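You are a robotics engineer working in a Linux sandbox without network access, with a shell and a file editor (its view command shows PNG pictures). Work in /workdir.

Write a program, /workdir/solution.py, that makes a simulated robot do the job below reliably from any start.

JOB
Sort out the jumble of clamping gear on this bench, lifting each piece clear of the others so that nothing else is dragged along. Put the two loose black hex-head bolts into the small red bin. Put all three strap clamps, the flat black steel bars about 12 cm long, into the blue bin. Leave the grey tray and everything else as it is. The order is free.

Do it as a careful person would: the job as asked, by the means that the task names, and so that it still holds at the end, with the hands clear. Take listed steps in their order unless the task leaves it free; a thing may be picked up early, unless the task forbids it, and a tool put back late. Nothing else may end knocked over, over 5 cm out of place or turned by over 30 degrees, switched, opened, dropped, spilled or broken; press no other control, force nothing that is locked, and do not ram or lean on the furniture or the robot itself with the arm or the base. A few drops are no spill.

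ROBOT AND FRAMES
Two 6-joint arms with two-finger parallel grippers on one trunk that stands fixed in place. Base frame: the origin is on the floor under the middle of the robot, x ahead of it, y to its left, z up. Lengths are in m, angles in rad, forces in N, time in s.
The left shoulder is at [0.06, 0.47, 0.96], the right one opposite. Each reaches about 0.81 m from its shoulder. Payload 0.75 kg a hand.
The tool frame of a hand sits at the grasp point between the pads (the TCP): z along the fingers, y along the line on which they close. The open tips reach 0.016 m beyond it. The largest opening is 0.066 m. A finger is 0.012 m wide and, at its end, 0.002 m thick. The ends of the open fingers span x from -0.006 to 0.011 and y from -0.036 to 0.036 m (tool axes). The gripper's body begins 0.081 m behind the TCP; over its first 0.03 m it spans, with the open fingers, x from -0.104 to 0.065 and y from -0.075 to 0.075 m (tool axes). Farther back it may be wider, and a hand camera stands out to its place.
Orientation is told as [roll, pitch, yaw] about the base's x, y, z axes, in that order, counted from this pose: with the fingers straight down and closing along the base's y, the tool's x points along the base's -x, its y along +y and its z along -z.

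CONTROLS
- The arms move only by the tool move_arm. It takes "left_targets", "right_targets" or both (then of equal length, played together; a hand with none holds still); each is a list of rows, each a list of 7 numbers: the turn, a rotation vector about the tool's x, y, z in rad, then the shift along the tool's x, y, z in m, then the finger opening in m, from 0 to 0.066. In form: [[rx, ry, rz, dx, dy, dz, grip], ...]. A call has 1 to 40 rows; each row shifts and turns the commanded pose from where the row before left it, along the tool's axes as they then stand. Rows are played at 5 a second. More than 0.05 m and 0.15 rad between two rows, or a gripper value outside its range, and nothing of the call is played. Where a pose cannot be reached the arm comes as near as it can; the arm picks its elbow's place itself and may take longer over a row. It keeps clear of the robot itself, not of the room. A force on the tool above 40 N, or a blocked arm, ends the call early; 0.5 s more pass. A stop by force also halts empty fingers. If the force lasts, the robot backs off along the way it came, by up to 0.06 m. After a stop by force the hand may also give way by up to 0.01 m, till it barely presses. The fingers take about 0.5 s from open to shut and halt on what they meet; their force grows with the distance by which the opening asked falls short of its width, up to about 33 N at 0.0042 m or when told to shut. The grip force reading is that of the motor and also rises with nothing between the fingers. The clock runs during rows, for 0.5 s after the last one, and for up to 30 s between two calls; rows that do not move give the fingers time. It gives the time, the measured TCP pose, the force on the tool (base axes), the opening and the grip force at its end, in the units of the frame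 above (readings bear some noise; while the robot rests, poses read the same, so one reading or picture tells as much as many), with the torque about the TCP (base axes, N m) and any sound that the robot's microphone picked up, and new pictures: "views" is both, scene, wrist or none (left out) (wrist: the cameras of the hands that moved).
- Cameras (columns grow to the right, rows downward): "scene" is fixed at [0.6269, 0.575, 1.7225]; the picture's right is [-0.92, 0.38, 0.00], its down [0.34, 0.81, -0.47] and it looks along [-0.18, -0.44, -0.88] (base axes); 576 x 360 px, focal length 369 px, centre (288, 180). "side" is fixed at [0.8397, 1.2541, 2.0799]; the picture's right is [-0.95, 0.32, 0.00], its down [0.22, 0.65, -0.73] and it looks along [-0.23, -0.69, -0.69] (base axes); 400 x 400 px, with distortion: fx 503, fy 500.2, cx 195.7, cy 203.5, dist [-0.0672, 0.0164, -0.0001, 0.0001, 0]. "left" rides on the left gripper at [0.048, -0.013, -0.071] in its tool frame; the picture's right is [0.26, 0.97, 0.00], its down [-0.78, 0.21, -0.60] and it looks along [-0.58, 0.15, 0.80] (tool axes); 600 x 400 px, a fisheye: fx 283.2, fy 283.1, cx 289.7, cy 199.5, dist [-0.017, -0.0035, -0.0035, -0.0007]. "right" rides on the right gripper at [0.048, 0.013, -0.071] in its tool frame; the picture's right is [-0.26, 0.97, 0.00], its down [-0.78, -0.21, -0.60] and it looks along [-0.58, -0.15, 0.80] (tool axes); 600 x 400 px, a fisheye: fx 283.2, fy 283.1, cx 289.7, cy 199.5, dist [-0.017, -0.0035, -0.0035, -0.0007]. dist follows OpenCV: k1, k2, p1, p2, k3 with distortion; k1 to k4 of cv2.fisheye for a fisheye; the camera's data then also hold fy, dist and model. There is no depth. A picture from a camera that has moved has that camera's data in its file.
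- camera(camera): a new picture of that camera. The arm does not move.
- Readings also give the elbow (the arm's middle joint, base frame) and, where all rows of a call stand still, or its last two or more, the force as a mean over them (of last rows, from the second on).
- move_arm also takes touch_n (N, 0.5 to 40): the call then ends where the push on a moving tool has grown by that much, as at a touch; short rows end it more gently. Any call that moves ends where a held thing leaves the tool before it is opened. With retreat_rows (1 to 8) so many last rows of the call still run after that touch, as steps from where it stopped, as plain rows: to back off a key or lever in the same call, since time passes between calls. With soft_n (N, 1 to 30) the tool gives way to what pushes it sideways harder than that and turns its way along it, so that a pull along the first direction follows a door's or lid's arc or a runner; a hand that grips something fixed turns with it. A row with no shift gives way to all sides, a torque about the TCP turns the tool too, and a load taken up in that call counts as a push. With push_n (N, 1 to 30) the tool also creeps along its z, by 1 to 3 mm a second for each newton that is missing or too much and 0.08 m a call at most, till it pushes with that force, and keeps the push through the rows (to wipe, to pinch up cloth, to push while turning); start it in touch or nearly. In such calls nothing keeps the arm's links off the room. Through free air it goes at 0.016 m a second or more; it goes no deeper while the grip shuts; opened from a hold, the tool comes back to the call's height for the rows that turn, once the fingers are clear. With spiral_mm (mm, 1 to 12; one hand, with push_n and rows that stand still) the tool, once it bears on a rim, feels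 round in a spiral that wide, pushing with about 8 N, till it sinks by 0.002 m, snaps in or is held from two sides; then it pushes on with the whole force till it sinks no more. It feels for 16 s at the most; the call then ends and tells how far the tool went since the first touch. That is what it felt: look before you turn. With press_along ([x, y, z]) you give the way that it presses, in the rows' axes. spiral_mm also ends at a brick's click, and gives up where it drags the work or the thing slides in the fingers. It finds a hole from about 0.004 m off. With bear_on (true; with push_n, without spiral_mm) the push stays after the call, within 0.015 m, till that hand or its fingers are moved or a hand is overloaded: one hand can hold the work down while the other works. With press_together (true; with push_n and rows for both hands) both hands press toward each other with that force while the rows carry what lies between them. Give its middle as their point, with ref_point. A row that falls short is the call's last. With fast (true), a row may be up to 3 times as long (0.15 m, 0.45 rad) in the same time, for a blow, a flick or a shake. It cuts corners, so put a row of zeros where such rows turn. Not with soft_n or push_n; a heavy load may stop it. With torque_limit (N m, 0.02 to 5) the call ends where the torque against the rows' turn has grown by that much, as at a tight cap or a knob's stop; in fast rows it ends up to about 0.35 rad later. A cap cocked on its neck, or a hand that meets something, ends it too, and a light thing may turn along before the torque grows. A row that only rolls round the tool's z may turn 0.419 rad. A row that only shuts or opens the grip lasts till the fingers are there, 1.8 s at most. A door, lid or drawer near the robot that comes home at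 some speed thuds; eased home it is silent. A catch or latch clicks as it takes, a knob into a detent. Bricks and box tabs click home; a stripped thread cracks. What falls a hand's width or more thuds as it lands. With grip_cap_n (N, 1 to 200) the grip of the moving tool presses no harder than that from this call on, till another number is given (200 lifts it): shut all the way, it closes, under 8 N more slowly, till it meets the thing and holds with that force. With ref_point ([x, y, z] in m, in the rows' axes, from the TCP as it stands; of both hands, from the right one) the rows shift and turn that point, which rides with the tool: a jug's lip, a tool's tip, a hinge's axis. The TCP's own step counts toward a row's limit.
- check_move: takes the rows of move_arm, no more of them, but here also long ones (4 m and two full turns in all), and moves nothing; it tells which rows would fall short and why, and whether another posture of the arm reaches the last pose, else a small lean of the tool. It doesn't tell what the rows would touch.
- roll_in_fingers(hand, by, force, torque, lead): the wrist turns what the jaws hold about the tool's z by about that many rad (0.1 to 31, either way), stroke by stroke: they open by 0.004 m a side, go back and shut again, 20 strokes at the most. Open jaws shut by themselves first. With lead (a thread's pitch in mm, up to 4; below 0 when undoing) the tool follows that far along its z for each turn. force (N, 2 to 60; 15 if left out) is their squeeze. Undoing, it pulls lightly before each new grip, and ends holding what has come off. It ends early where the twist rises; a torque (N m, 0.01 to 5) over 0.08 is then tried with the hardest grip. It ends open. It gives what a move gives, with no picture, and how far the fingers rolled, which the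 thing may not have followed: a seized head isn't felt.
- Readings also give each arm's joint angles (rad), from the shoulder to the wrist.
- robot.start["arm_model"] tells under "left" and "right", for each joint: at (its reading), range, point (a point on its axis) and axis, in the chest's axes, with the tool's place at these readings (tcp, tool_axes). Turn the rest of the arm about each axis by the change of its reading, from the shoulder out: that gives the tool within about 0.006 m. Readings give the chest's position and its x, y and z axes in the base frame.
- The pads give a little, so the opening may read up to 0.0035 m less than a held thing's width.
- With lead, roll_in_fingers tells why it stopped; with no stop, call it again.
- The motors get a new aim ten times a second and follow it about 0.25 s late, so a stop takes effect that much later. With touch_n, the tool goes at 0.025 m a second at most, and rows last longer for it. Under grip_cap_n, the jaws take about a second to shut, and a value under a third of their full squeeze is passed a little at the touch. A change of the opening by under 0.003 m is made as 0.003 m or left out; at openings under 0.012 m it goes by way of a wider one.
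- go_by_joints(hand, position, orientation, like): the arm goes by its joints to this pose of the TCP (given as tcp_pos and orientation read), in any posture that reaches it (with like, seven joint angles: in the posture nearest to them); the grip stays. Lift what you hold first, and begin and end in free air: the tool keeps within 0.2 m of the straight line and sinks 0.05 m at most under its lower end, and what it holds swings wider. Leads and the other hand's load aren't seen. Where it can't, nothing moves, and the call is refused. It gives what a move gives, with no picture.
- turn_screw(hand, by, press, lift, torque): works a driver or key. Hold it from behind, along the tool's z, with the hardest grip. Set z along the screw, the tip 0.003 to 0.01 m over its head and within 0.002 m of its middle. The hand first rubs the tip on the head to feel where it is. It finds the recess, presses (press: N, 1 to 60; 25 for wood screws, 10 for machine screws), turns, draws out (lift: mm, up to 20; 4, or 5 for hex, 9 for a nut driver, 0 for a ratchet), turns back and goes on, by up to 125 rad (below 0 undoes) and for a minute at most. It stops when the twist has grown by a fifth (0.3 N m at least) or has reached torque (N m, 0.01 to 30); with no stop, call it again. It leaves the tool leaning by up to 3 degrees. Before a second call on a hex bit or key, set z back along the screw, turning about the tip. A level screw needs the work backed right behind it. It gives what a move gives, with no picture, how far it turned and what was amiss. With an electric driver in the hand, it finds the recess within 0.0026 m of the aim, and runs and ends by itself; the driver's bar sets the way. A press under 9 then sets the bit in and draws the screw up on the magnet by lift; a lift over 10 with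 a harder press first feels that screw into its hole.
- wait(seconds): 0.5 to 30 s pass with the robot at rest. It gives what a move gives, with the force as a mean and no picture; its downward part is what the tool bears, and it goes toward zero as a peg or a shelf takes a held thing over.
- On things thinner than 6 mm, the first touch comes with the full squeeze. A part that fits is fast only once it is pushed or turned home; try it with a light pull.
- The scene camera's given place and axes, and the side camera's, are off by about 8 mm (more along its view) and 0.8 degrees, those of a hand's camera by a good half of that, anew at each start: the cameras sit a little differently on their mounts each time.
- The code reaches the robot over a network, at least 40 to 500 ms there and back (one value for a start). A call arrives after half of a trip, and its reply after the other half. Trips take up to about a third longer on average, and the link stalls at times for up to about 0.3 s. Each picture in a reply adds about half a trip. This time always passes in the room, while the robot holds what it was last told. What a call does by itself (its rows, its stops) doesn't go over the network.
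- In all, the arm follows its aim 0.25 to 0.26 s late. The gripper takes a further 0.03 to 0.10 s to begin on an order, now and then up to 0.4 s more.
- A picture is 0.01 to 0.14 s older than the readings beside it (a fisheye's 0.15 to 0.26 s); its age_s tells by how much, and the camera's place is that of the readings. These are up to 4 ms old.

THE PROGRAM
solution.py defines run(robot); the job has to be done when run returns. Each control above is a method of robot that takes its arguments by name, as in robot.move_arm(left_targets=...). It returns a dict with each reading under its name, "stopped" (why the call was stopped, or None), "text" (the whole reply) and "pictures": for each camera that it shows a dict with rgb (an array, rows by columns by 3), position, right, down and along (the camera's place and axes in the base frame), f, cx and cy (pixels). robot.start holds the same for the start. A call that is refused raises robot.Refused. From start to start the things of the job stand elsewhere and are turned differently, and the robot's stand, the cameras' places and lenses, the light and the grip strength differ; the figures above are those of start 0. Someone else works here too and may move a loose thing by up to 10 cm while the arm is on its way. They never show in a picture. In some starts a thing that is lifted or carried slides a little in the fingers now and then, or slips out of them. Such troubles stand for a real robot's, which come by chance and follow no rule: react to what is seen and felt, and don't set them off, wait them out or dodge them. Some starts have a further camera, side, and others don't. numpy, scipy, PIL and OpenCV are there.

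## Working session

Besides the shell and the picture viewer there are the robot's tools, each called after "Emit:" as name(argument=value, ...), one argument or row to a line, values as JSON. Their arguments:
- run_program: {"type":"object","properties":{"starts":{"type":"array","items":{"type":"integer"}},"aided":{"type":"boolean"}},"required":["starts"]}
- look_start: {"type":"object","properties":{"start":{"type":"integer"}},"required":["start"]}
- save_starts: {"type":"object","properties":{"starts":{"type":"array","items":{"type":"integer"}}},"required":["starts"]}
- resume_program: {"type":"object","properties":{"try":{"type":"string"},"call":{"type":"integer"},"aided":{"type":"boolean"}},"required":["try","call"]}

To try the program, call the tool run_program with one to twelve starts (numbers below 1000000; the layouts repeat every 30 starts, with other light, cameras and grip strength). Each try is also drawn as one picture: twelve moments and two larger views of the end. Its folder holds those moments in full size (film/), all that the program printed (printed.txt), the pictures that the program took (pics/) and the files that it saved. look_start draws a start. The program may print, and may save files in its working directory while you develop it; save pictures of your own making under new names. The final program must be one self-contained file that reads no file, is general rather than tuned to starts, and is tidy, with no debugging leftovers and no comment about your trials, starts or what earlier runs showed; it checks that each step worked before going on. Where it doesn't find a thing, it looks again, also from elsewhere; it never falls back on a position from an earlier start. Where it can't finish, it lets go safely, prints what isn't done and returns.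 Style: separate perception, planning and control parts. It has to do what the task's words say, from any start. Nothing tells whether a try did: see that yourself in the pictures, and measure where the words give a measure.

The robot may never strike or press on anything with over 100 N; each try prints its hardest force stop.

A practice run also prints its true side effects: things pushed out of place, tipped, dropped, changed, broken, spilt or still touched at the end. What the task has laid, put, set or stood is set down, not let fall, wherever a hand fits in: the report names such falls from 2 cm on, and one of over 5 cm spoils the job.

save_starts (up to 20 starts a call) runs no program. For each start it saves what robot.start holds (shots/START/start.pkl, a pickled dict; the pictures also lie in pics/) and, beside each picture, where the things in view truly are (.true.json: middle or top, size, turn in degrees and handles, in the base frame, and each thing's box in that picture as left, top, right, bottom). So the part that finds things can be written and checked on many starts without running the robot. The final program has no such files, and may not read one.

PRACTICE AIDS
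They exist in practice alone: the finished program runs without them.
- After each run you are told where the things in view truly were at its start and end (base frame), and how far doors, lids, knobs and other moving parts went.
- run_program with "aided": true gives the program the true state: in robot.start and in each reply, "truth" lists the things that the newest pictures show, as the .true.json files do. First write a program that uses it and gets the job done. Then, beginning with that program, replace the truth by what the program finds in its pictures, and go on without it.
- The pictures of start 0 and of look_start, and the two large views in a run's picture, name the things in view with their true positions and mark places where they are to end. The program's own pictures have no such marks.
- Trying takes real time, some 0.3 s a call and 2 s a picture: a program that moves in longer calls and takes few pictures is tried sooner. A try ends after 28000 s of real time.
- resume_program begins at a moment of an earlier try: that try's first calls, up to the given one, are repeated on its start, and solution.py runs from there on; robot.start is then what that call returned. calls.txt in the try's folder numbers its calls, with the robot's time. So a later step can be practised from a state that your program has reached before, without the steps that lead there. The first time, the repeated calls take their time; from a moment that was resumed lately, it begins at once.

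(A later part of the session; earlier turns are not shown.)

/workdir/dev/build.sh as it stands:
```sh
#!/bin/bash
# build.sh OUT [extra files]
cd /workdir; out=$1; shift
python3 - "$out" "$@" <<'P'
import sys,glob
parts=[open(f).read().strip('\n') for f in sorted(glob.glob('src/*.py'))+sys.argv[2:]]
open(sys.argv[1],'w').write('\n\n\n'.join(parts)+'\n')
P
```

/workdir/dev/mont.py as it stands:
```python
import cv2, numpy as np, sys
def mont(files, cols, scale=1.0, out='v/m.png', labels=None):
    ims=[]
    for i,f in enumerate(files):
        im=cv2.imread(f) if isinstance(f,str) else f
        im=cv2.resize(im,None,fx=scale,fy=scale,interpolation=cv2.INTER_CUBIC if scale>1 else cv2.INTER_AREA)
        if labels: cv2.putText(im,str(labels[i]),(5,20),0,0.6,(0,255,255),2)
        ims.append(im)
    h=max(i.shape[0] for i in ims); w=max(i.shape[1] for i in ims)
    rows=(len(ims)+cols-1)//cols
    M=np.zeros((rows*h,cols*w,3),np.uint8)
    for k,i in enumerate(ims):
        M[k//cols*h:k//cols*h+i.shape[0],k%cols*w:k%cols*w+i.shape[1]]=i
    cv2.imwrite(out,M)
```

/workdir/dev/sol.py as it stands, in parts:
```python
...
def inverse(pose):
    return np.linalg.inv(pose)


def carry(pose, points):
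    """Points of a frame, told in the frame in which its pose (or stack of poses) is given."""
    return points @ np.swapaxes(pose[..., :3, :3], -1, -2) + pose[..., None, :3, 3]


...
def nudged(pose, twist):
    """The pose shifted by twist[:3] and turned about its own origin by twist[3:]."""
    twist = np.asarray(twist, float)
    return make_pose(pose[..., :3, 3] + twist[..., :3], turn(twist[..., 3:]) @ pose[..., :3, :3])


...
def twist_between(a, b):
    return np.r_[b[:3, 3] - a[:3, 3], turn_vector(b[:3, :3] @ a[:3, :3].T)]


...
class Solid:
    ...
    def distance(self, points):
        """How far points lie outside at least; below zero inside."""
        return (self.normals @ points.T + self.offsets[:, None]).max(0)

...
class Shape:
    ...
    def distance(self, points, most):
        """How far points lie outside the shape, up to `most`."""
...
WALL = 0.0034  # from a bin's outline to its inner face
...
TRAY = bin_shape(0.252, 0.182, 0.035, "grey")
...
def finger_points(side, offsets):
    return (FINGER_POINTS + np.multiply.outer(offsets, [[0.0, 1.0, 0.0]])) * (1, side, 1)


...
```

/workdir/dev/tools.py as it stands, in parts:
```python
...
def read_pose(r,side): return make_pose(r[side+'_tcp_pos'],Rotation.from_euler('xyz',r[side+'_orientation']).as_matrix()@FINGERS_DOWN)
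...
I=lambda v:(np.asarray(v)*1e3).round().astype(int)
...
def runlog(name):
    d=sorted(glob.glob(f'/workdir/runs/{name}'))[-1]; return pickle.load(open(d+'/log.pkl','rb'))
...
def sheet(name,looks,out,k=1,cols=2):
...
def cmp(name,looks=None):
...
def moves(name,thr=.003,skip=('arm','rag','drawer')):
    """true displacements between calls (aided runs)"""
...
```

```bash
cd /workdir && export OMP_NUM_THREADS=1 && dev/build.sh dev/sol.py && cd dev && python3 -c "
from tools import *
moves('026_start117',.0015)
cmp('026_start117',range(22,46))
sheet('026_start117',[33,35,37,41],'x.png')
"
```

```text
 c132 move report tray [-2 -5  0]
 c138 move report tray [-3 -5  0]
 c144 move report tray [-2 -6  0]
 c150 move report tray [-2 -8  0]
 c155 move report tray [-1 -3  0]
22 ta -5,3,-8 | tr -2,3,-3 | bl -1,2,-4 | re -1,4,-6 | st -1,2,-15 | st 0,0,-1 | st -1,2,3 | bo -2,2,-7 | bo -1,2,-10
23 ta -5,3,-8 | tr -2,3,-3 | bl -1,2,-4 | re -1,4,-6 | st -1,2,-15 | st 0,0,-1 | st -1,2,3 | bo -2,2,-6 | bo -1,2,-9
24 ta -5,4,-8 | tr -1,3,-11 | bl -1,2,-4 | re -1,4,-7 | st -1,2,-15 | st 0,1,0 | st -1,1,-1 | bo -1,2,-18
25 ta -5,4,-8 | tr -2,3,-7 | bl -1,2,-5 | re -1,3,-7 | st -1,2,-15 | st 0,1,0 | st -1,2,-1 | bo -2,3,-13
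26 ta -5,4,-8 | tr -2,3,-8 | bl -1,2,-5 | re -1,3,-7 | st -1,2,-16 | st 0,1,0 | st -1,1,-2 | bo -1,3,-9 | bo -2,3,-14
27 ta -5,4,-8 | tr -2,3,-8 | bl -1,2,-5 | re -1,3,-7 | st -1,2,-16 | st 0,1,0 | st -1,1,-2 | bo -1,3,-8 | bo -2,3,-14
28 ta -6,3,-8 | tr -2,2,-4 | bl -1,2,-5 | re -1,3,-7 | st -1,2,-16 | st 0,1,0 | st -1,1,-1 | bo -4,3,-10
29 ta -6,3,-8 | tr -2,3,-3 | bl -1,2,-5 | re -1,3,-6 | st -1,2,-16 | st 0,1,0 | st -1,2,-1 | bo -4,3,-10
30 ta -6,3,-8 | tr -2,3,-1 | bl -1,2,-5 | re -1,3,-6 | st -1,2,-16 | st 0,1,0 | st -1,2,-1 | bo -4,3,-10
31 ta -6,3,-8 | tr -2,3,-1 | bl -1,2,-5 | re -1,3,-3 | st -1,2,-16 | st 0,1,0 | st -1,2,-1 | bo -4,3,-10 | bo 3,2,-20
32 ta -6,3,-8 | tr -2,3,-2 | bl -1,2,-5 | re -1,3,-3 | st -1,2,-16 | st 0,1,0 | st -1,2,-1 | bo -3,3,-8 | bo 3,2,-20
33 ta -6,3,-8 | tr -2,3,-1 | bl -1,2,-5 | re -1,3,-3 | st -1,2,-16 | st 0,1,0 | st -1,2,-1 | bo -3,3,-7 | bo 3,2,-20
34 ta -3,8,-8 | tr 0,7,1 | bl -1,2,-5 | re -1,3,-3 | st -1,2,-16 | st 0,1,0 | st -1,2,-1 | bo -1,7,1 | bo 3,2,-20
35 ta -3,8,-8 | tr 0,7,2 | bl -1,2,-5 | re -1,3,-3 | st -1,2,-16 | st 0,1,0 | st -1,2,-1 | bo -1,7,2 | bo 3,2,-20
36 ta 0,13,-8 | tr 3,10,-3 | bl -1,2,-5 | re -1,3,-3 | st -1,2,-16 | st 0,1,0 | st -1,2,-1 | bo 1,9,-7 | bo 3,2,-20
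37 ta 0,13,-8 | tr 3,10,-3 | bl -1,2,-5 | re -1,3,-3 | st -1,2,-16 | st 0,1,0 | st -1,2,-1 | bo 1,9,-7 | bo 3,2,-20
38 ta 2,19,-9 | tr 4,15,4 | bl -1,2,-5 | re -1,3,-2 | st -1,2,-16 | st 0,1,0 | st -1,2,-2 | bo 2,13,-18 | bo 3,2,-19
39 ta 2,19,-9 | tr 4,15,3 | bl -1,2,-5 | re -1,3,-1 | st -1,2,-16 | st 0,1,0 | st -1,2,-2 | bo 2,13,-18 | bo 3,2,-19
40 ta 4,27,-9 | tr 8,21,-2 | bl -1,2,-5 | re -1,3,-2 | st -1,2,-16 | st 0,1,0 | st -1,2,-2 | bo 4,11,-7 | bo 3,2,-19
41 ta 4,27,-9 | tr 8,21,-2 | bl -1,2,-5 | re -1,3,-2 | st -1,2,-16 | st 0,1,0 | st -1,2,-2 | bo 4,11,-8 | bo 3,2,-19
42 ta 5,30,-8 | tr 6,20,10 | bl -1,2,-5 | re -1,3,-1 | st -1,2,-16 | st 1,1,6 | st -1,2,-1 | bo 3,2,-19
43 ta 5,30,-9 | tr 4,19,7 | bl 0,2,-6 | re -2,3,-2 | st 0,2,-17 | st 1,1,3 | st -1,1,-4 | bo 3,2,-20
44 ta 5,30,-9 | tr 4,18,8 | bl 0,2,-6 | re -2,3,-2 | st 0,2,-17 | st 1,1,3 | st 0,1,-4 | bo 4,19,-4 | bo 3,2,-20
45 ta 5,30,-9 | tr 4,18,7 | bl 0,2,-6 | re -2,4,-2 | st 0,2,-17 | st 1,1,3 | st 0,1,-4 | bo 4,19,0 | bo 3,2,-20
```

```bash
cd /workdir && cat src/20_models.py && sed -n 1,110p src/64_route.py
```

```text
# --------------------------------------------------------------------------------------
# Shapes of the things and of the hand
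# --------------------------------------------------------------------------------------

BENCH_TOP = 0.776
WALL = 0.0034  # from a bin's outline to its inner face
LIP = 0.0038  # how far its rim stands out
FLOOR = 0.0035
FULL_OPENING = 0.066
GRIP_POINT = np.array([0.003, 0.0, 0.009])  # the middle of the pads, in the tool's frame


def prism(profile, ys):
    """The corners of a profile in the x-z plane, drawn out along y."""
    return [(x, y, z) for x, z in profile for y in ys]


def ring(radius, count, phase=0.0):
    angles = phase + np.arange(count) * 2 * np.pi / count
    return radius * np.c_[np.cos(angles), np.sin(angles)]


def rectangle(half_x, half_y):
    """Each side's two ends and its outward normal, at height zero."""
    corners = np.array([(1, -1, 0), (1, 1, 0), (-1, 1, 0), (-1, -1, 0)]) * [half_x, half_y, 0]
    return [(a, b, unit(a + b)) for a, b in zip(corners, np.roll(corners, -1, 0))]


def bin_shape(length, width, height, tint):
    """An open box, with its origin under the middle of its floor."""
    x, y, top = length / 2, width / 2, height * UP
    solids, edges = [box((-x + WALL, x - WALL), (-y + WALL, y - WALL), (-0.002, 0.001))], []
    for (a, b, out), (c, d, _), (e, f, _) in zip(
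            *(rectangle(x - inset, y - inset) for inset in (-LIP, WALL, 0.001))):
        solids.append([c, d, e, f] + [corner + top for corner in (a, b, c, d)])
        back = unit(a - b)
        edges += [(a + top, b + top, UP, out), (c + top, d + top, UP, UP), (e, f, out, -UP),
                  (e, e + top, out, back), (c + FLOOR * UP, d + FLOOR * UP, -out, -out)]
    shape = Shape(solids, length / 22, tint, edges)
    shape.half, shape.height = np.array([x, y]), height
    shape.rank, shape.step, shape.yaw_range = CONTAINER, 0.008 + length / 20, (0, np.pi)
    shape.core = box((-0.88, 0.88), (-0.85, 0.85), (0.15, 0.9)) * (x, y, height)
    return shape


def beam_shape():
    """A tapping arm's white beam, along x, with its origin on the bench under its free end."""
    def column(*levels):
        return [(x - 0.6, y, z) for radius, z in levels for x, y in ring(radius, 12)]

    def body(part):
        return [(x, side * y, z) for x, y, top in part for side in (-1, 1) for z in (0.249, top)]

    stations = [(-0.646, 0.012, 0.364), (-0.633, 0.033, 0.364), (-0.612, 0.046, 0.364),
                (-0.535, 0.046, 0.398), (-0.17, 0.046, 0.398), (-0.135, 0.043, 0.372),
                (-0.04, 0.04, 0.372), (-0.014, 0.028, 0.372), (-0.003, 0.01, 0.372)]
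    solids = [body(stations[:6]), body(stations[5:]), column((0.07, 0.0), (0.07, 0.012)),
              column((0.041, 0.012), (0.028, 0.09)), column((0.021, 0.09), (0.021, 0.215))]
    edges = [(a, b, n, m) for corners in solids for a, b, n, m in Solid(corners).edges()
             if not (a[0] == b[0] == stations[5][0] or 0 < a[2] == b[2] < 0.24)]
    face = np.array([0.0, -1.0, 0.0])
    screen = prism([(-0.536, 0.293), (-0.332, 0.293), (-0.332, 0.396), (-0.536, 0.396)], [-0.048])
    edges += [(a, b, face, face) for a, b in zip(screen, np.roll(screen, -1, 0))]
    shape = Shape(solids, 0.02, "light", edges)
    shape.polarity, shape.play = np.digitize(shape.points[:, 2], (0.09, 0.24)) - 1, 0.002
    shape.core = box(np.linspace(-0.61, -0.05, 9), [0.0], [0.275])
    shape.yaw_range = (0.5 * np.pi, 1.5 * np.pi)  # its column stands at the back
    keep_out = [(x * 1.02 + 0.007, side * (y + 0.007), z)
                for x, y, _ in stations for side in (-1, 1) for z in (0.242, 0.8)]
    shape.bulk, shape.margin = Shape([column((0.05, 0.0), (0.04, 0.24)), keep_out], 0.1), 0.027
    return shape


def chuck_shape():
    """The chuck and motor that hang from a tapping arm, with the origin at their lower end."""
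    shape = Shape([[(x, y, z) for x, y in ring(0.045, 12) for z in (-0.02, 0.35)]], 0.1)
    shape.margin = 0.015
    return shape


def piece_shape(solids, spacing, attitudes):
    """A loose steel piece. Its waist is the part that the fingers take."""
    shape = Shape(solids, spacing, "steel")
    heights = FLOOR - 0.0005 - (attitudes[:, 2] @ shape.corners.T).min(1)
    shape.rank, shape.step = PIECE, spacing + 0.002
    shape.lies = make_pose(np.outer(heights, UP), attitudes)
    return shape


def clamp_shape():
    """A strap clamp standing on its straight edge, nose along x, about its centre of mass."""
    profile = np.array([(-0.062, 0.0), (0.062, 0.0), (0.062, 0.0222), (0.0335, 0.0338),
                        (-0.0195, 0.0396), (-0.062, 0.034)]) - (-0.0025, 0.0175)
    attitudes = about(0, np.array([0.0, 0.5, -0.5]) * np.pi)
    shape = piece_shape([prism(profile, (-0.0095, 0.0095))], 0.005, attitudes)
    shape.core = box(np.linspace(-0.05, 0.055, 4), [0.0], (-0.009, 0.006))
    shape.waist, shape.heavy = box([0.0], (-0.01, 0.01), (-0.0175, 0.0203)), True
    return shape


def bolt_shape():
    """A hex-head bolt pointing along x, about its centre of mass."""
    head = [(x, y, z) for x in (-0.023, -0.013) for y, z in ring(0.0134, 6)]
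    shank = [(x, y, z) for x in (-0.0135, 0.037) for y, z in ring(0.0075, 10)]
    shape = piece_shape([head, shank], 0.004, about(1, np.array([0.08, -np.pi / 2])))
    shape.core = np.vstack([box(np.linspace(-0.008, 0.032, 4), [0], [0]),
                            box([-0.018], (-0.008, 0.008), [0])])
    shape.waist, shape.heavy = box((-0.027, 0.037), (-0.0075, 0.0075), (-0.005, 0.005)), False
    return shape


def finger_shape(opening):
    """Both fingers in the tool's frame, as the hand's camera sees them."""
    solids, edges = [], []
    for side in (-1, 1):
        def at(*points):
            return (np.array(points) * 1e-3 + (0, opening / 2, 0)) * (1, side, 1)

        tip_top, tip_low, tip_back = (8.3, 0.1, 15.7), (-1.2, -0.3, 14.8), (7.8, 1.6, 17.1)
        knee, knee_back, heel = (18.4, 6.1, -38.6), (19, 24.8, -38), (-24.5, 6.2, -49.9)
        window = (2, 1.7, -2.2)
        face = (0, -side, -0.1)
        edges += [(*at(tip_top, tip_low), face, (0, 0, 1)),
                  (*at(tip_low, heel), face, (-1, 0, 0.3)),
                  (*at(tip_back, knee_back), (1, 0, 0), (0, side, 0.4)),
                  (*at(tip_top, knee), face, face),
                  (*at(window, (10.6, 6.1, -45.5)), face, face),
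                  (*at(window, (-17.2, 6.9, -56.3)), face, face)]
        shoulder = [(19, -39), (27, -47), (28, -55), (24, -62), (-28, -62), (-26, -50)]
        solids += [at(tip_top, tip_low, tip_back, knee, knee_back, heel, (-24, 28, -50)),
                   at(*prism(shoulder, (6, 31))),
                   at(*box((-28, 23), (7, 40), (-62, -90)))]
    return Shape(solids, 0.003, "dark", edges)


def hand_shape():
    """The rail, both cameras and the wrist, in the tool's frame."""
    camera = [(0.039, -0.077), (0.055, -0.066), (0.065, -0.081), (0.049, -0.093)]
    spare_camera = [(-0.04, -0.115), (-0.102, -0.095), (-0.112, -0.117), (-0.075, -0.135),
                    (-0.04, -0.13)]
    return Shape([box((-0.04, 0.02), (-0.06, 0.06), (-0.081, -0.125)),
                  prism(spare_camera, (-0.022, 0.022)),
                  prism(camera, (-0.024, 0.024)),
                  box((-0.03, 0.03), (-0.035, 0.035), (-0.125, -0.225))], 0.011)


HAND = hand_shape()
FINGER = Shape([solid.corners for solid in finger_shape(0.0).solids[3:]], 0.009)
BEAM, CHUCK, CLAMP, BOLT = beam_shape(), chuck_shape(), clamp_shape(), bolt_shape()
TRAY = bin_shape(0.252, 0.182, 0.035, "grey")
RED_BIN = bin_shape(0.132, 0.102, 0.060, "red")
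BLUE_BIN = bin_shape(0.212, 0.157, 0.072, "blue")

# The bench bears a pair of tapping arms. These are their other parts, in the first beam's frame.
BESIDE_BEAM = [(BEAM, make_pose((0.636, 0.266, 0.0), about(2, -0.165))),
               (CHUCK, make_pose((-0.005, -0.582, 0.459))),
               (CHUCK, make_pose((0.629, -0.299, 0.48)))]
# --------------------------------------------------------------------------------------
# Planning: routes
# --------------------------------------------------------------------------------------

CARRY_HEIGHTS = BENCH_TOP + np.array([0.086, 0.098, 0.112])  # of the lowest point of hand and load
HEIGHT_COSTS = np.array([1.4, 0.4, 0.0])
CLUTTER_HEIGHT = BENCH_TOP + 0.08  # the other things on the bench stay below it
CEILING = BENCH_TOP + 0.4  # the tapping arm's bars run above it
BEST_SIGHT = unit(np.array([-0.32, 0.0, 0.95]))  # from a hand's camera, clear of the fingers
DRAWN_IN, PARKED = (0.42, 1.75), (0.42, 1.5)  # upper arm and elbow
TUCKED_IN = (0.3, 1.85, 0.0, 1.1, 1.5)  # all joints but the swivel
DETOUR = np.array([0.5, 0.4, 0.5, 0.8, 0.6, 1.5])  # how far each joint strays on a detour
ROUTE_LEANS = np.linspace(-0.48, 0.48, 9)
HOPELESS = 15.0  # a plan of this cost is not tried
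FINGER_EDGES = FINGER.corners[[(0, 3), (2, 4), (1, 5), (1, 6)], :]
FINGER_POINTS = np.vstack([np.linspace(*edge, 17) for edge in FINGER_EDGES]
                          + [FINGER.points[FINGER.points[:, 2] < -0.038][::2]])


def finger_points(side, offsets):
    return (FINGER_POINTS + np.multiply.outer(offsets, [[0.0, 1.0, 0.0]])) * (1, side, 1)


def hand_points(opening, load=None):
    """Points on the edges of the hand and of its load, in the tool's frame."""
    parts = [HAND.points, HAND.corners] + [finger_points(side, opening / 2) for side in (1, -1)]
    if load is not None:
        shape = load.shape
        spine = np.linspace(*shape.ends, 14)
        parts.append(carry(load.pose, np.vstack([shape.corners, shape.points[::2], spine])))
    return np.vstack(parts)


def top_of(thing):
    return carry(thing.pose, thing.shape.corners)[:, 2].max()


def crowding(points, obstacles):
    """A cost for each cloud of points: 0 in the open, 1 at a touch, steep beyond."""
    cost, flat = np.zeros(points.shape[:-2]), points.reshape(-1, 3)
    columns = np.ascontiguousarray(flat.T)
    for thing in obstacles:
        bulk, margin = thing.shape.bulk, thing.shape.margin
        corners = carry(thing.pose, bulk.corners).T
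        near = ((columns > corners.min(1, keepdims=True) - margin)
                & (columns < corners.max(1, keepdims=True) + margin)).all(0)
        gaps = np.full(len(flat), margin)
        gaps[near] = bulk.distance(carry(inverse(thing.pose), flat[near]), margin)
        gap = gaps.reshape(points.shape[:-1]).min(-1)
        cost += ((1 - gap / margin) ** 2 - 1500 * np.minimum(gap, 0)) * margin / 0.008
    return cost


def low_body_cost(poses):
    """A cost for tool poses that bring the hand's body down among the things on the bench."""
    return (np.maximum(CLUTTER_HEIGHT - lowest(poses, HAND.corners), 0) / 0.035) ** 2


def dense(corners, step=0.07):
    """A path of joint angles through corners, in small steps."""
    parts = [np.linspace(a, b, int(np.abs(b - a).max() / step) + 2)[1:]
             for a, b in zip(corners, corners[1:])]
    return np.vstack([corners[0]] + parts)


def plumb_path(arm, poses, heights, least_upper=-np.inf):
    """Joint angles at heights straight above tool poses."""
    above = shifted(poses[..., None, :, :], np.multiply.outer(heights, UP))
    return arm.with_upper_arm(arm.joints(above), least_upper)


def over(arm, pose, opening):
    """The postures straight above a pose, up to the height at which the hand travels."""
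    rise = CARRY_HEIGHTS[0] - lowest(pose, hand_points(opening))
    return plumb_path(arm, pose, np.linspace(0, rise, 9))


def least_upper_for(shape, joints):
    """The shoulder can hold and lower a heavy load at a distance, but it cannot raise it."""
    return joints[..., UPPER] if shape.heavy else -np.inf


def cheapest_track(costs):
    """A column for each row, beginning and ending by the middle one and never skipping any."""
    columns, middle = np.arange(costs.shape[1]), costs.shape[1] // 2
    totals, track = [1e9 * (columns != middle)], [middle]
    for row in np.minimum(costs, 1e6):
        totals.append(row + minimum_filter1d(totals[-1], 3))
    for total in totals[:0:-1]:
        track.append(np.where(abs(columns - track[-1]) < 2, total, np.inf).argmin())
    return track[:0:-1]


def raised_path(arm, corners, points, obstacles, leans):
    """The way through some postures, raised above all that is on the bench.

    Where that gives more room, the hand takes on one of the leans.
    """
    path = np.pad(dense(corners), ((len(leans) // 3,), (0,)), "edge")
    layers = np.tile(path[:, None, None], (1, len(leans), len(CARRY_HEIGHTS), 1))
    layers = arm.leaning(layers, layers[..., UPPER], layers[..., ELBOW], leans[:, None])
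    poses = arm.tool_pose(path)
    climb = np.maximum(0.024 - 0.5 * np.linalg.norm((poses - poses[0])[:, :2, 3], axis=1), 0)
    heights = np.maximum(CARRY_HEIGHTS - np.outer(climb, (1, 0, 0)), lowest(poses, points)[:, None])
    for _ in range(3):
        layers = arm.raised(layers, heights[:, None] - lowest(arm.tool_pose(layers), points))
    costs = HEIGHT_COSTS + arm.strain(layers) + crowding(arm.swept(layers, points[::3]), obstacles)
    track = np.arange(len(path)), cheapest_track(costs.min(2) + 2.5 * np.abs(leans))
    path = layers[(*track, minimum_filter1d(costs[track].argmin(1), 3))]
    return dense(arm.stepped(dense([corners[0], *path, corners[-1]])))
```

View /workdir/v/x.png

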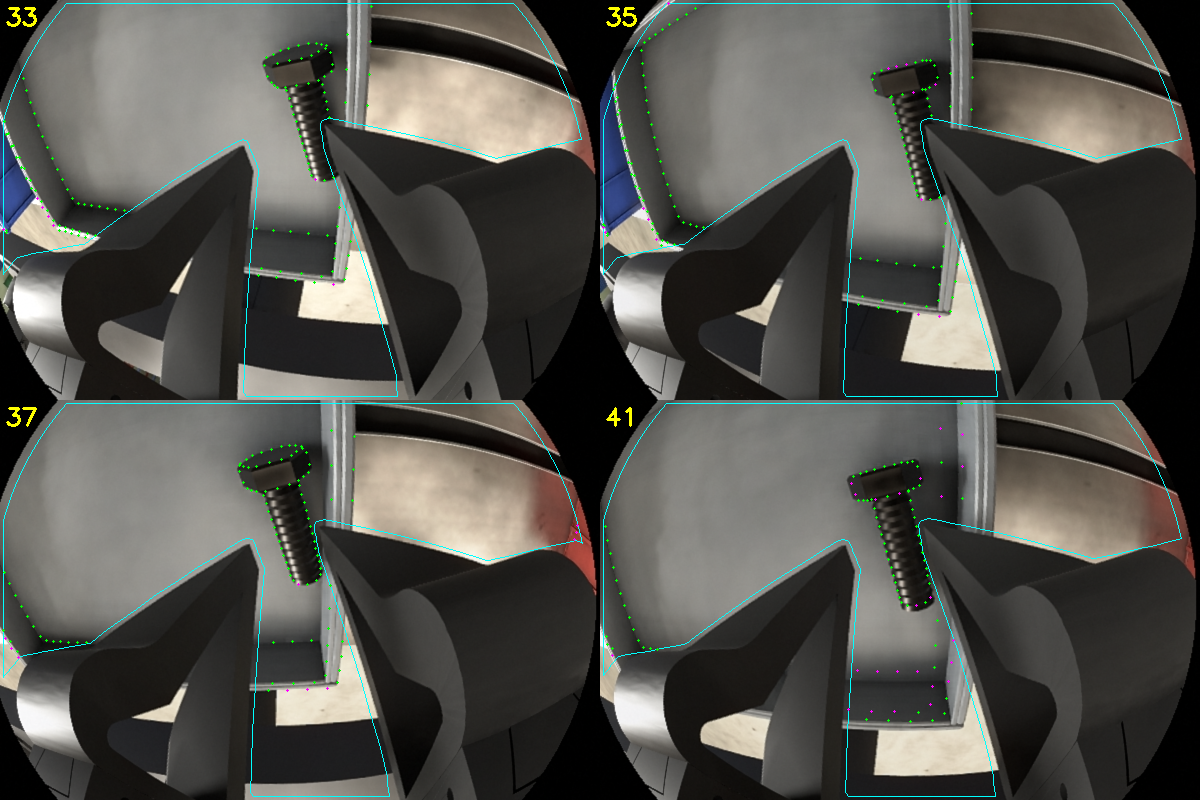

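```bash
cd /workdir; cat src/50_scene.py
```

```text
# --------------------------------------------------------------------------------------
# Perception: the scene, kept up to date picture by picture
# --------------------------------------------------------------------------------------

FOUND_SPREADS = {OVERHEAD: level_spread(0.03, 0.05), CONTAINER: level_spread(0.03, 0.1),
                 PIECE: level_spread(0.003, 0.05)}
BORNE_OUT, BELIED = 0.55, 0.38  # a picture's support that confirms a thing's place, or refutes it
SLANTS = (0.0, 0.2, -0.2, 0.45, -0.45)  # of a piece that has one end on something


def levelled(pose):
    """The upright pose on the bench under a pose."""
    return make_pose((*pose[:2, 3], BENCH_TOP), about(2, np.arctan2(pose[1, 0], pose[0, 0])))


def settled(shape, pose):
    """The pose in which a piece comes to rest when it is let go just above the floor."""
    lie = max(shape.lies, key=lambda lie: lie[2, :3] @ pose[2, :3])
    return levelled(pose @ inverse(lie)) @ lie


def facing(pose, other):
    """A container's pose, turned half round if that brings it nearer to another."""
    return pose @ make_pose(axes=about(2, np.pi * (pose[:3, 0] @ other[:3, 0] < 0)))


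def spots_in(container, step):
    return spots_around(container.pose, container.shape.half - 0.012, step)


def lies_in(thing, container):
    if thing.pose is None or container.pose is None or container.shape.rank != CONTAINER:
        return False
    place = (inverse(container.pose) @ thing.pose)[:3, 3]
    room = (*container.shape.half - WALL, container.shape.height + 0.005)
    return bool((np.abs(place) < room).all())


class Camera(Thing):
    """A fixed camera with its newest view."""

    def __init__(self, name, picture):
        self.view, self.mount, self.spread = View(picture), np.eye(4), spread_of(0.008, 0.014)
        super().__init__(name, pose=self.view.pose)

    def take(self, picture):
        self.view = View(picture)
        self.view.pose = self.pose @ self.mount


class HandCamera(Camera):
    """A camera that rides on a tool. Its pose is the true pose of that tool."""

    def __init__(self, side, picture, reading, width):
        super().__init__(side, picture)
        self.mount = find_mount(self.view, inverse(reading) @ self.view.pose, width)
        self.pose, self.reading, self.spread = reading, reading, spread_of(0.006, 0.05)
        self.view.pose = reading @ self.mount
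        self.hide(finger_shape(width), np.eye(4))

    @property
    def offset(self):
        """The twist from the tool's reading to its true pose."""
        return twist_between(self.reading, self.pose)

    def hide(self, shape, pose):
        covered = self.view.cover(shape.solids, inverse(self.mount) @ pose, 4)
        self.view.clear = self.view.clear & ~covered

    def advance(self, picture, reading, width, load):
        """Takes a new view, and tells how much doubt the way to it has added."""
        shift, angle = gap_between(self.reading, reading)
        travel = min(shift + 0.1 * angle, 0.3)
        self.pose, self.reading = nudged(reading, self.offset), reading
        self.view = View(picture)
        self.hide(finger_shape(width), np.eye(4))
        if load:
            self.view.pose = self.mount
            load.pose = find_in_fingers(self.view, load.shape, load.pose, -self.pose[2, :3])
            self.hide(load.shape, load.pose)
        self.view.pose = self.pose @ self.mount
        return spread_of(0.001 + 0.01 * travel, 0.005 + 0.06 * travel)


class Scene:
    """What is on the bench. A thing whose place is not known has no pose."""

    def __init__(self, cameras):
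        self.beam, self.tray = Thing("tapping arm", BEAM), Thing("tray", TRAY)
        self.blue_bin, self.red_bin = Thing("blue bin", BLUE_BIN), Thing("red bin", RED_BIN)
        self.clamps = [Thing("strap clamp", CLAMP) for _ in range(3)]
        self.bolts = [Thing("bolt", BOLT) for _ in range(2)]
        self.containers = [self.tray, self.blue_bin, self.red_bin]
        self.fixtures, self.pieces = [self.beam] + self.containers, self.clamps + self.bolts
        self.cameras, self.recent = cameras, []
        self.estimate = Estimate(cameras + self.fixtures + self.pieces)
        for camera in cameras:
            self.estimate.loosen(camera, camera.spread)

    def known(self, but=None):
        return [t for t in self.fixtures + self.pieces if t.pose is not None and t is not but]

    def obstacles(self, but=None):
        """What is known, the pieces last seen in a bin, and the rest of the tapping arms."""
        unseen = [Thing(piece.name, piece.shape, piece.last_seen)
                  for piece in self.pieces if piece.pose is None]
        unseen = [t for t in unseen if lies_in(t, self.blue_bin) or lies_in(t, self.red_bin)]
        if self.beam.pose is not None:
            unseen += [Thing(self.beam.name, shape, self.beam.pose @ pose)
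                       for shape, pose in BESIDE_BEAM]
        return self.known(but) + unseen

    def lose(self, thing):
        """Notes that a thing is gone from its place, with all that lay in it."""
        thing.contents = {piece: inverse(thing.pose) @ piece.pose
                          for piece in self.pieces if lies_in(piece, thing)}
        for lost in [thing, *thing.contents]:
            lost.last_seen, lost.pose = lost.pose, None
        self.recent = []

    def place(self, thing, pose):
        """Notes where a thing has been found, with all that lay in it."""
        pose = facing(pose, thing.last_seen) if thing.contents else pose
        self.estimate.place(thing, pose, FOUND_SPREADS[thing.shape.rank])
        for piece, inside in thing.contents.items():
            self.place(piece, pose @ inside)

    def stir(self, place):
        """Allows for the things around a place having been nudged by a hand."""
        self.recent = []
        for thing in self.known(self.beam):
            if np.linalg.norm(thing.pose[:3, 3] - place) < 0.17:
                self.estimate.loosen(thing, level_spread(0.002, 0.002 / thing.shape.radius))

    def register(self, camera, things):
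        """Sets a camera and some things right by the camera's newest view."""
        camera.view.pose = camera.pose @ camera.mount
        outlines = {thing: outline_of(camera.view, thing, self.known()) for thing in things}
        if sum(len(outline.points) for outline in outlines.values()) >= 20:
            guess = self.estimate.aim(camera, outlines.values())
            shown = [thing for thing in things if len(outlines[thing].points)]
            self.estimate.absorb(camera, guess, shown, self.known())

    def register_afresh(self, saved, things):
        """Sets all cameras right, beginning from the estimate before the things were found."""
        poses = {thing: thing.pose for thing in things if thing.pose is not None}
        self.estimate.restore(saved)
        for thing, pose in poses.items():
            self.place(thing, pose)
        for camera in self.cameras:
            self.register(camera, self.known())
        for camera in self.cameras:
            camera.view.pose = camera.pose @ camera.mount

    def find_fixtures(self):
        """Looks for the missing large things in the newest views of all cameras."""
        saved, self.recent = self.estimate.saved(), [camera.view for camera in self.cameras]
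        missing = [thing for thing in self.fixtures if thing.pose is None]
        for thing in missing:
            if thing in self.containers:
                thing.pose = self.vote(thing.shape)
                self.register_afresh(saved, missing)
        for thing in [thing for thing in missing if thing.pose is None] + missing:
            unfound = thing.pose is None
            centre, half = (WORK_AREA, WORK_HALF) if unfound else (thing.pose, (0.1, 0.1))
            search = Search(self.recent, thing.shape, centre[:3, 3], self.known(thing))
            found = search.candidates(spots_around(centre, half, thing.shape.step))
            found.append((0.38 if unfound else search.judge(thing.pose)[0], thing.pose))
            thing.pose = max(found, key=lambda candidate: candidate[0])[1]
        self.register_afresh(saved, missing)
        self.recent = []

    def vote(self, shape):
        """The pose on which views agree best, although their cameras are not yet set right."""
        spots = spots_around(WORK_AREA, WORK_HALF, shape.step)
        loose = [self.estimate.doubt(camera)[3, 3] > 0.02 ** 2 for camera in self.cameras]
        searches = [Search([camera.view], shape, WORK_AREA[:3, 3], self.known())
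                    for camera in self.cameras]
        lists = [search.candidates(spots, tilting) for search, tilting in zip(searches, loose)]

        def alike(a, b):
            twist = twist_between(a, b)
            return np.linalg.norm(twist[:3]) < 0.06 and (twist[5] + 0.25) % np.pi < 0.5

        def votes(pose):
            return sum(max((score ** 4 for score, other in found if alike(pose, other)), default=0)
                       for found in lists)

        tallies = [(votes(pose) + score ** 4 * (0.1 if tilting else 0.5), pose)
                   for tilting, found in zip(loose, lists) for score, pose in found]
        tally, pose = max(tallies, key=lambda entry: entry[0], default=(0, None))
        return levelled(pose) if tally ** 0.25 > 0.55 else None

    def see(self, camera):
        """Takes in the newest view of a hand's camera, and follows what has been moved."""
        saved = self.estimate.saved()
        self.register(camera, self.known())
        doubted = [thing for thing in self.known(self.beam)
                   if self.support(thing, camera.view) < BORNE_OUT]
        if doubted:
            self.estimate.restore(saved)
            doubted += [piece for piece in self.pieces if any(lies_in(piece, t) for t in doubted)]
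            self.register(camera, [thing for thing in self.known() if thing not in doubted])
            for thing in self.known():
                if thing in doubted and thing.pose is not None:
                    self.trace(thing, camera)
        self.recent = self.recent[-4:] + [camera.view]

    def support(self, thing, view):
        """How well a view bears a thing out; fully, if it shows too little of it to tell."""
        outline = outline_of(view, thing, self.known())
        distance = np.linalg.norm(view.pose[:3, 3] - thing.pose[:3, 3])
        least_share, most_distance = (0.45, 0.25) if thing in self.pieces else (0.25, 0.45)
        if outline.share_in_view < least_share or distance > most_distance:
            return 1.0
        return support([outline.match(1.5)], 0.65)

    def trace(self, thing, camera):
        """Looks for a thing around the place where a view fails to show it."""
        view, shape = camera.view, thing.shape
        if self.support(thing, view) < BORNE_OUT:
            search = Search([view], shape, thing.pose[:3, 3], self.known(thing))
            spots = spots_around(levelled(thing.pose), (0.12, 0.12), shape.step)
            for container in self.containers:
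                if shape.rank == PIECE and lies_in(thing, container):
                    spots = spots_in(container, shape.step)
            found = search.candidates(spots, shape.rank == CONTAINER)
            merits = [score + 0.08 * within(pose, thing.pose, 0.02, 0.3) for score, pose in found]
            score, pose = found[np.argmax(merits)] if found else (0, None)
            moved = score > max(search.judge(thing.pose)[0] + 0.1, BORNE_OUT)
            if moved or self.support(thing, view) < BELIED:
                self.lose(thing)
            if moved and (shape.rank == PIECE or score > 0.7):
                self.place(thing, pose if shape.rank == PIECE else levelled(pose))
        if thing.pose is not None:
            self.register(camera, [thing])

    def areas_around(self, lead):
        """Spots where a piece may lie, area by area from a place on, and whether each has walls."""
        def remoteness(area):
            spots, walled = area
            return np.linalg.norm(spots - lead, axis=1).min() - 0.015 * walled

        lead = np.r_[lead[:2], BENCH_TOP]
        areas = [(spots_in(t, BOLT.step), True) for t in self.containers if t.pose is not None]
        for centre in lead + box((0, -0.2, 0.2), (0, -0.2, 0.2), [0]):
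            if (np.abs(centre - WORK_AREA[:3, 3])[:2] < WORK_HALF).all():
                areas.append((spots_around(make_pose(centre), (0.11, 0.11), BOLT.step), False))
        return sorted(areas, key=remoteness)

    def find_pieces(self, camera, spots, least, tilting):
        """Looks for the missing pieces in the recent views, taking the clearest first."""
        for slant in SLANTS if tilting else SLANTS[:1]:
            while missing := {piece.shape: piece for piece in self.pieces if piece.pose is None}:
                found = [(0, None, None)]
                for shape, piece in missing.items():
                    search = Search(self.recent[::-1], shape, spots.mean(0), self.known())
                    found += [(*entry, piece) for entry in search.candidates(spots, tilting, slant)]
                score, pose, piece = max(found, key=lambda entry: entry[0])
                if score < least:
                    break
                self.place(piece, pose)
                self.trace(piece, camera)
```

```bash
cd /workdir/dev && export OMP_NUM_THREADS=1 && cat > w1.py <<'E'
from tools import *
L,C=runlog('026_start117')
for i in (33,35,37,39,41):
    e=L[i]; T=dict((n,p) for n,p in e['things'] if n!='bolt'); tray=T['tray']
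    bolt=min([p for n,p in e['things'] if n=='bolt'],key=lambda p:np.linalg.norm(p[:3,3]-e['pose'][:3,3]))
    off=twist_between(e['reading'],e['pose']); inv=inverse(tray)
    r=C[e['call']+1][2]; end=nudged(read_pose(r,'right'),off)
    print('look',i,'bolt in tray',I((inv@bolt)[:3,3]),'inner wall',I(TRAY.half-WALL), 'F',r['right_contact_force'],'before',C[e['call']-1][2]['right_contact_force'], 'M',r['right_moment'])
    for name,p in (('hover',e['pose']),('end',end)):
        for side in (1,-1):
            pts=carry(inv@p,finger_points(side,e['width']/2)); tip=pts[pts[:,2].argmin()]
            band=pts[abs(pts[:,2]-.035)<.003]
            print('   ',name,side,'tip',I(tip),'at rim height x',I([band[:,0].min(),band[:,0].max()]) if len(band) else None,'gap',I(TRAY.bulk.distance(pts,.02).min()), 'z axis',(inv@p)[:3,2].round(2))
    print('    ',r['text'][:300].replace('\n',' | '))
E
python3 w1.py
```

```text
look 33 bolt in tray [-107   -3   14] inner wall [123  88] F [-0.2, 1.4, 24.1] before [2.9, 3.8, 5.7] M [-0.51, 0.26, -0.07]
    hover 1 tip [-118   -7   43] at rim height x None gap 8 z axis [ 0.18  0.07 -0.98]
    hover -1 tip [-89  -1  49] at rim height x None gap 20 z axis [ 0.18  0.07 -0.98]
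    end 1 tip [-110   -8   19] at rim height x [-122 -113] gap 1 z axis [ 0.22  0.05 -0.98]
    end -1 tip [-82  -2  25] at rim height x [-88 -79] gap 20 z axis [ 0.22  0.05 -0.98]
     t: 355.3 | left_tcp_pos: [0.4582, 0.4097, 0.9332] | left_orientation: [-0.005, 0.014, 0.003] | left_contact_force: [-0.6, 0.4, -0.4] | left_moment: [-0.03, -0.01, 0.0] | left_gripper_width: 0.0658 | left_grasp_force: 0.0 | left_joint angles: [0.147, 0.223, 0.0, 1.709, 0.009, 1.222, 0.147] | left_elbow: [0.1829, 0.4
look 35 bolt in tray [-107   -3   14] inner wall [123  88] F [-0.2, 3.7, 23.7] before [2.0, 4.2, 5.4] M [-0.75, 0.43, -0.08]
    hover 1 tip [-117   -8   44] at rim height x None gap 9 z axis [ 0.23 -0.14 -0.96]
    hover -1 tip [-88  -1  50] at rim height x None gap 20 z axis [ 0.23 -0.14 -0.96]
    end 1 tip [-108  -12   21] at rim height x [-123 -110] gap 2 z axis [ 0.26 -0.17 -0.95]
    end -1 tip [-83   4  28] at rim height x [-85 -78] gap 20 z axis [ 0.26 -0.17 -0.95]
     t: 366.7 | left_tcp_pos: [0.4582, 0.4097, 0.9332] | left_orientation: [-0.005, 0.014, 0.003] | left_contact_force: [0.0, 0.0, 0.1] | left_moment: [-0.02, 0.0, -0.01] | left_gripper_width: 0.0658 | left_grasp_force: 0.0 | left_joint angles: [0.147, 0.223, 0.0, 1.709, 0.009, 1.222, 0.147] | left_elbow: [0.1829, 0.452
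look 37 bolt in tray [-107   -2   14] inner wall [123  88] F [-1.9, 0.5, 16.8] before [3.2, 3.6, 6.5] M [-0.34, 0.39, -0.18]
    hover 1 tip [-119   -6   43] at rim height x None gap 8 z axis [-0.01  0.03 -1.  ]
    hover -1 tip [-94  -1  43] at rim height x None gap 20 z axis [-0.01  0.03 -1.  ]
    end 1 tip [-113   -7   15] at rim height x [-124 -113] gap 1 z axis [ 0.02  0.02 -1.  ]
    end -1 tip [-88  -2  16] at rim height x [-91 -79] gap 15 z axis [ 0.02  0.02 -1.  ]
     t: 379.7 | left_tcp_pos: [0.4582, 0.4097, 0.9332] | left_orientation: [-0.005, 0.014, 0.003] | left_contact_force: [0.6, -0.3, -0.1] | left_moment: [0.0, -0.01, 0.01] | left_gripper_width: 0.0658 | left_grasp_force: 0.2 | left_joint angles: [0.147, 0.223, 0.0, 1.709, 0.009, 1.222, 0.147] | left_elbow: [0.1829, 0.45
look 39 bolt in tray [-106   -1   14] inner wall [123  88] F [-1.6, 2.1, 17.6] before [2.4, 5.0, 6.2] M [-0.67, 0.28, -0.22]
    hover 1 tip [-119    1   43] at rim height x None gap 8 z axis [ 0.08 -0.4  -0.91]
    hover -1 tip [-93   6  43] at rim height x None gap 20 z axis [ 0.08 -0.4  -0.91]
    end 1 tip [-107    1   20] at rim height x [-122 -108] gap 3 z axis [ 0.12 -0.41 -0.9 ]
    end -1 tip [-82   7  20] at rim height x [-84 -73] gap 19 z axis [ 0.12 -0.41 -0.9 ]
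     t: 392.9 | left_tcp_pos: [0.4582, 0.4097, 0.9331] | left_orientation: [-0.005, 0.014, 0.003] | left_contact_force: [-0.1, 0.0, 0.3] | left_moment: [0.0, 0.03, 0.01] | left_gripper_width: 0.0658 | left_grasp_force: 0.0 | left_joint angles: [0.147, 0.223, 0.0, 1.709, 0.009, 1.222, 0.147] | left_elbow: [0.1829, 0.452,
look 41 bolt in tray [-107    1   14] inner wall [123  88] F [1.7, 4.3, 10.8] before [4.0, 3.0, 5.5] M [-0.53, 0.34, -0.18]
    hover 1 tip [-118   -3   41] at rim height x None gap 6 z axis [ 0.05 -0.19 -0.98]
    hover -1 tip [-90   3  41] at rim height x None gap 20 z axis [ 0.05 -0.19 -0.98]
    end 1 tip [-116   -5    9] at rim height x [-132 -117] gap -2 z axis [ 0.06 -0.19 -0.98]
    end -1 tip [-88   1   9] at rim height x [-93 -77] gap 8 z axis [ 0.06 -0.19 -0.98]
     t: 406.0 | left_tcp_pos: [0.4582, 0.4097, 0.9331] | left_orientation: [-0.005, 0.014, 0.003] | left_contact_force: [-0.3, 0.4, 0.7] | left_moment: [-0.04, 0.0, 0.01] | left_gripper_width: 0.0658 | left_grasp_force: 0.0 | left_joint angles: [0.147, 0.223, 0.0, 1.709, 0.009, 1.222, 0.147] | left_elbow: [0.1829, 0.452
```

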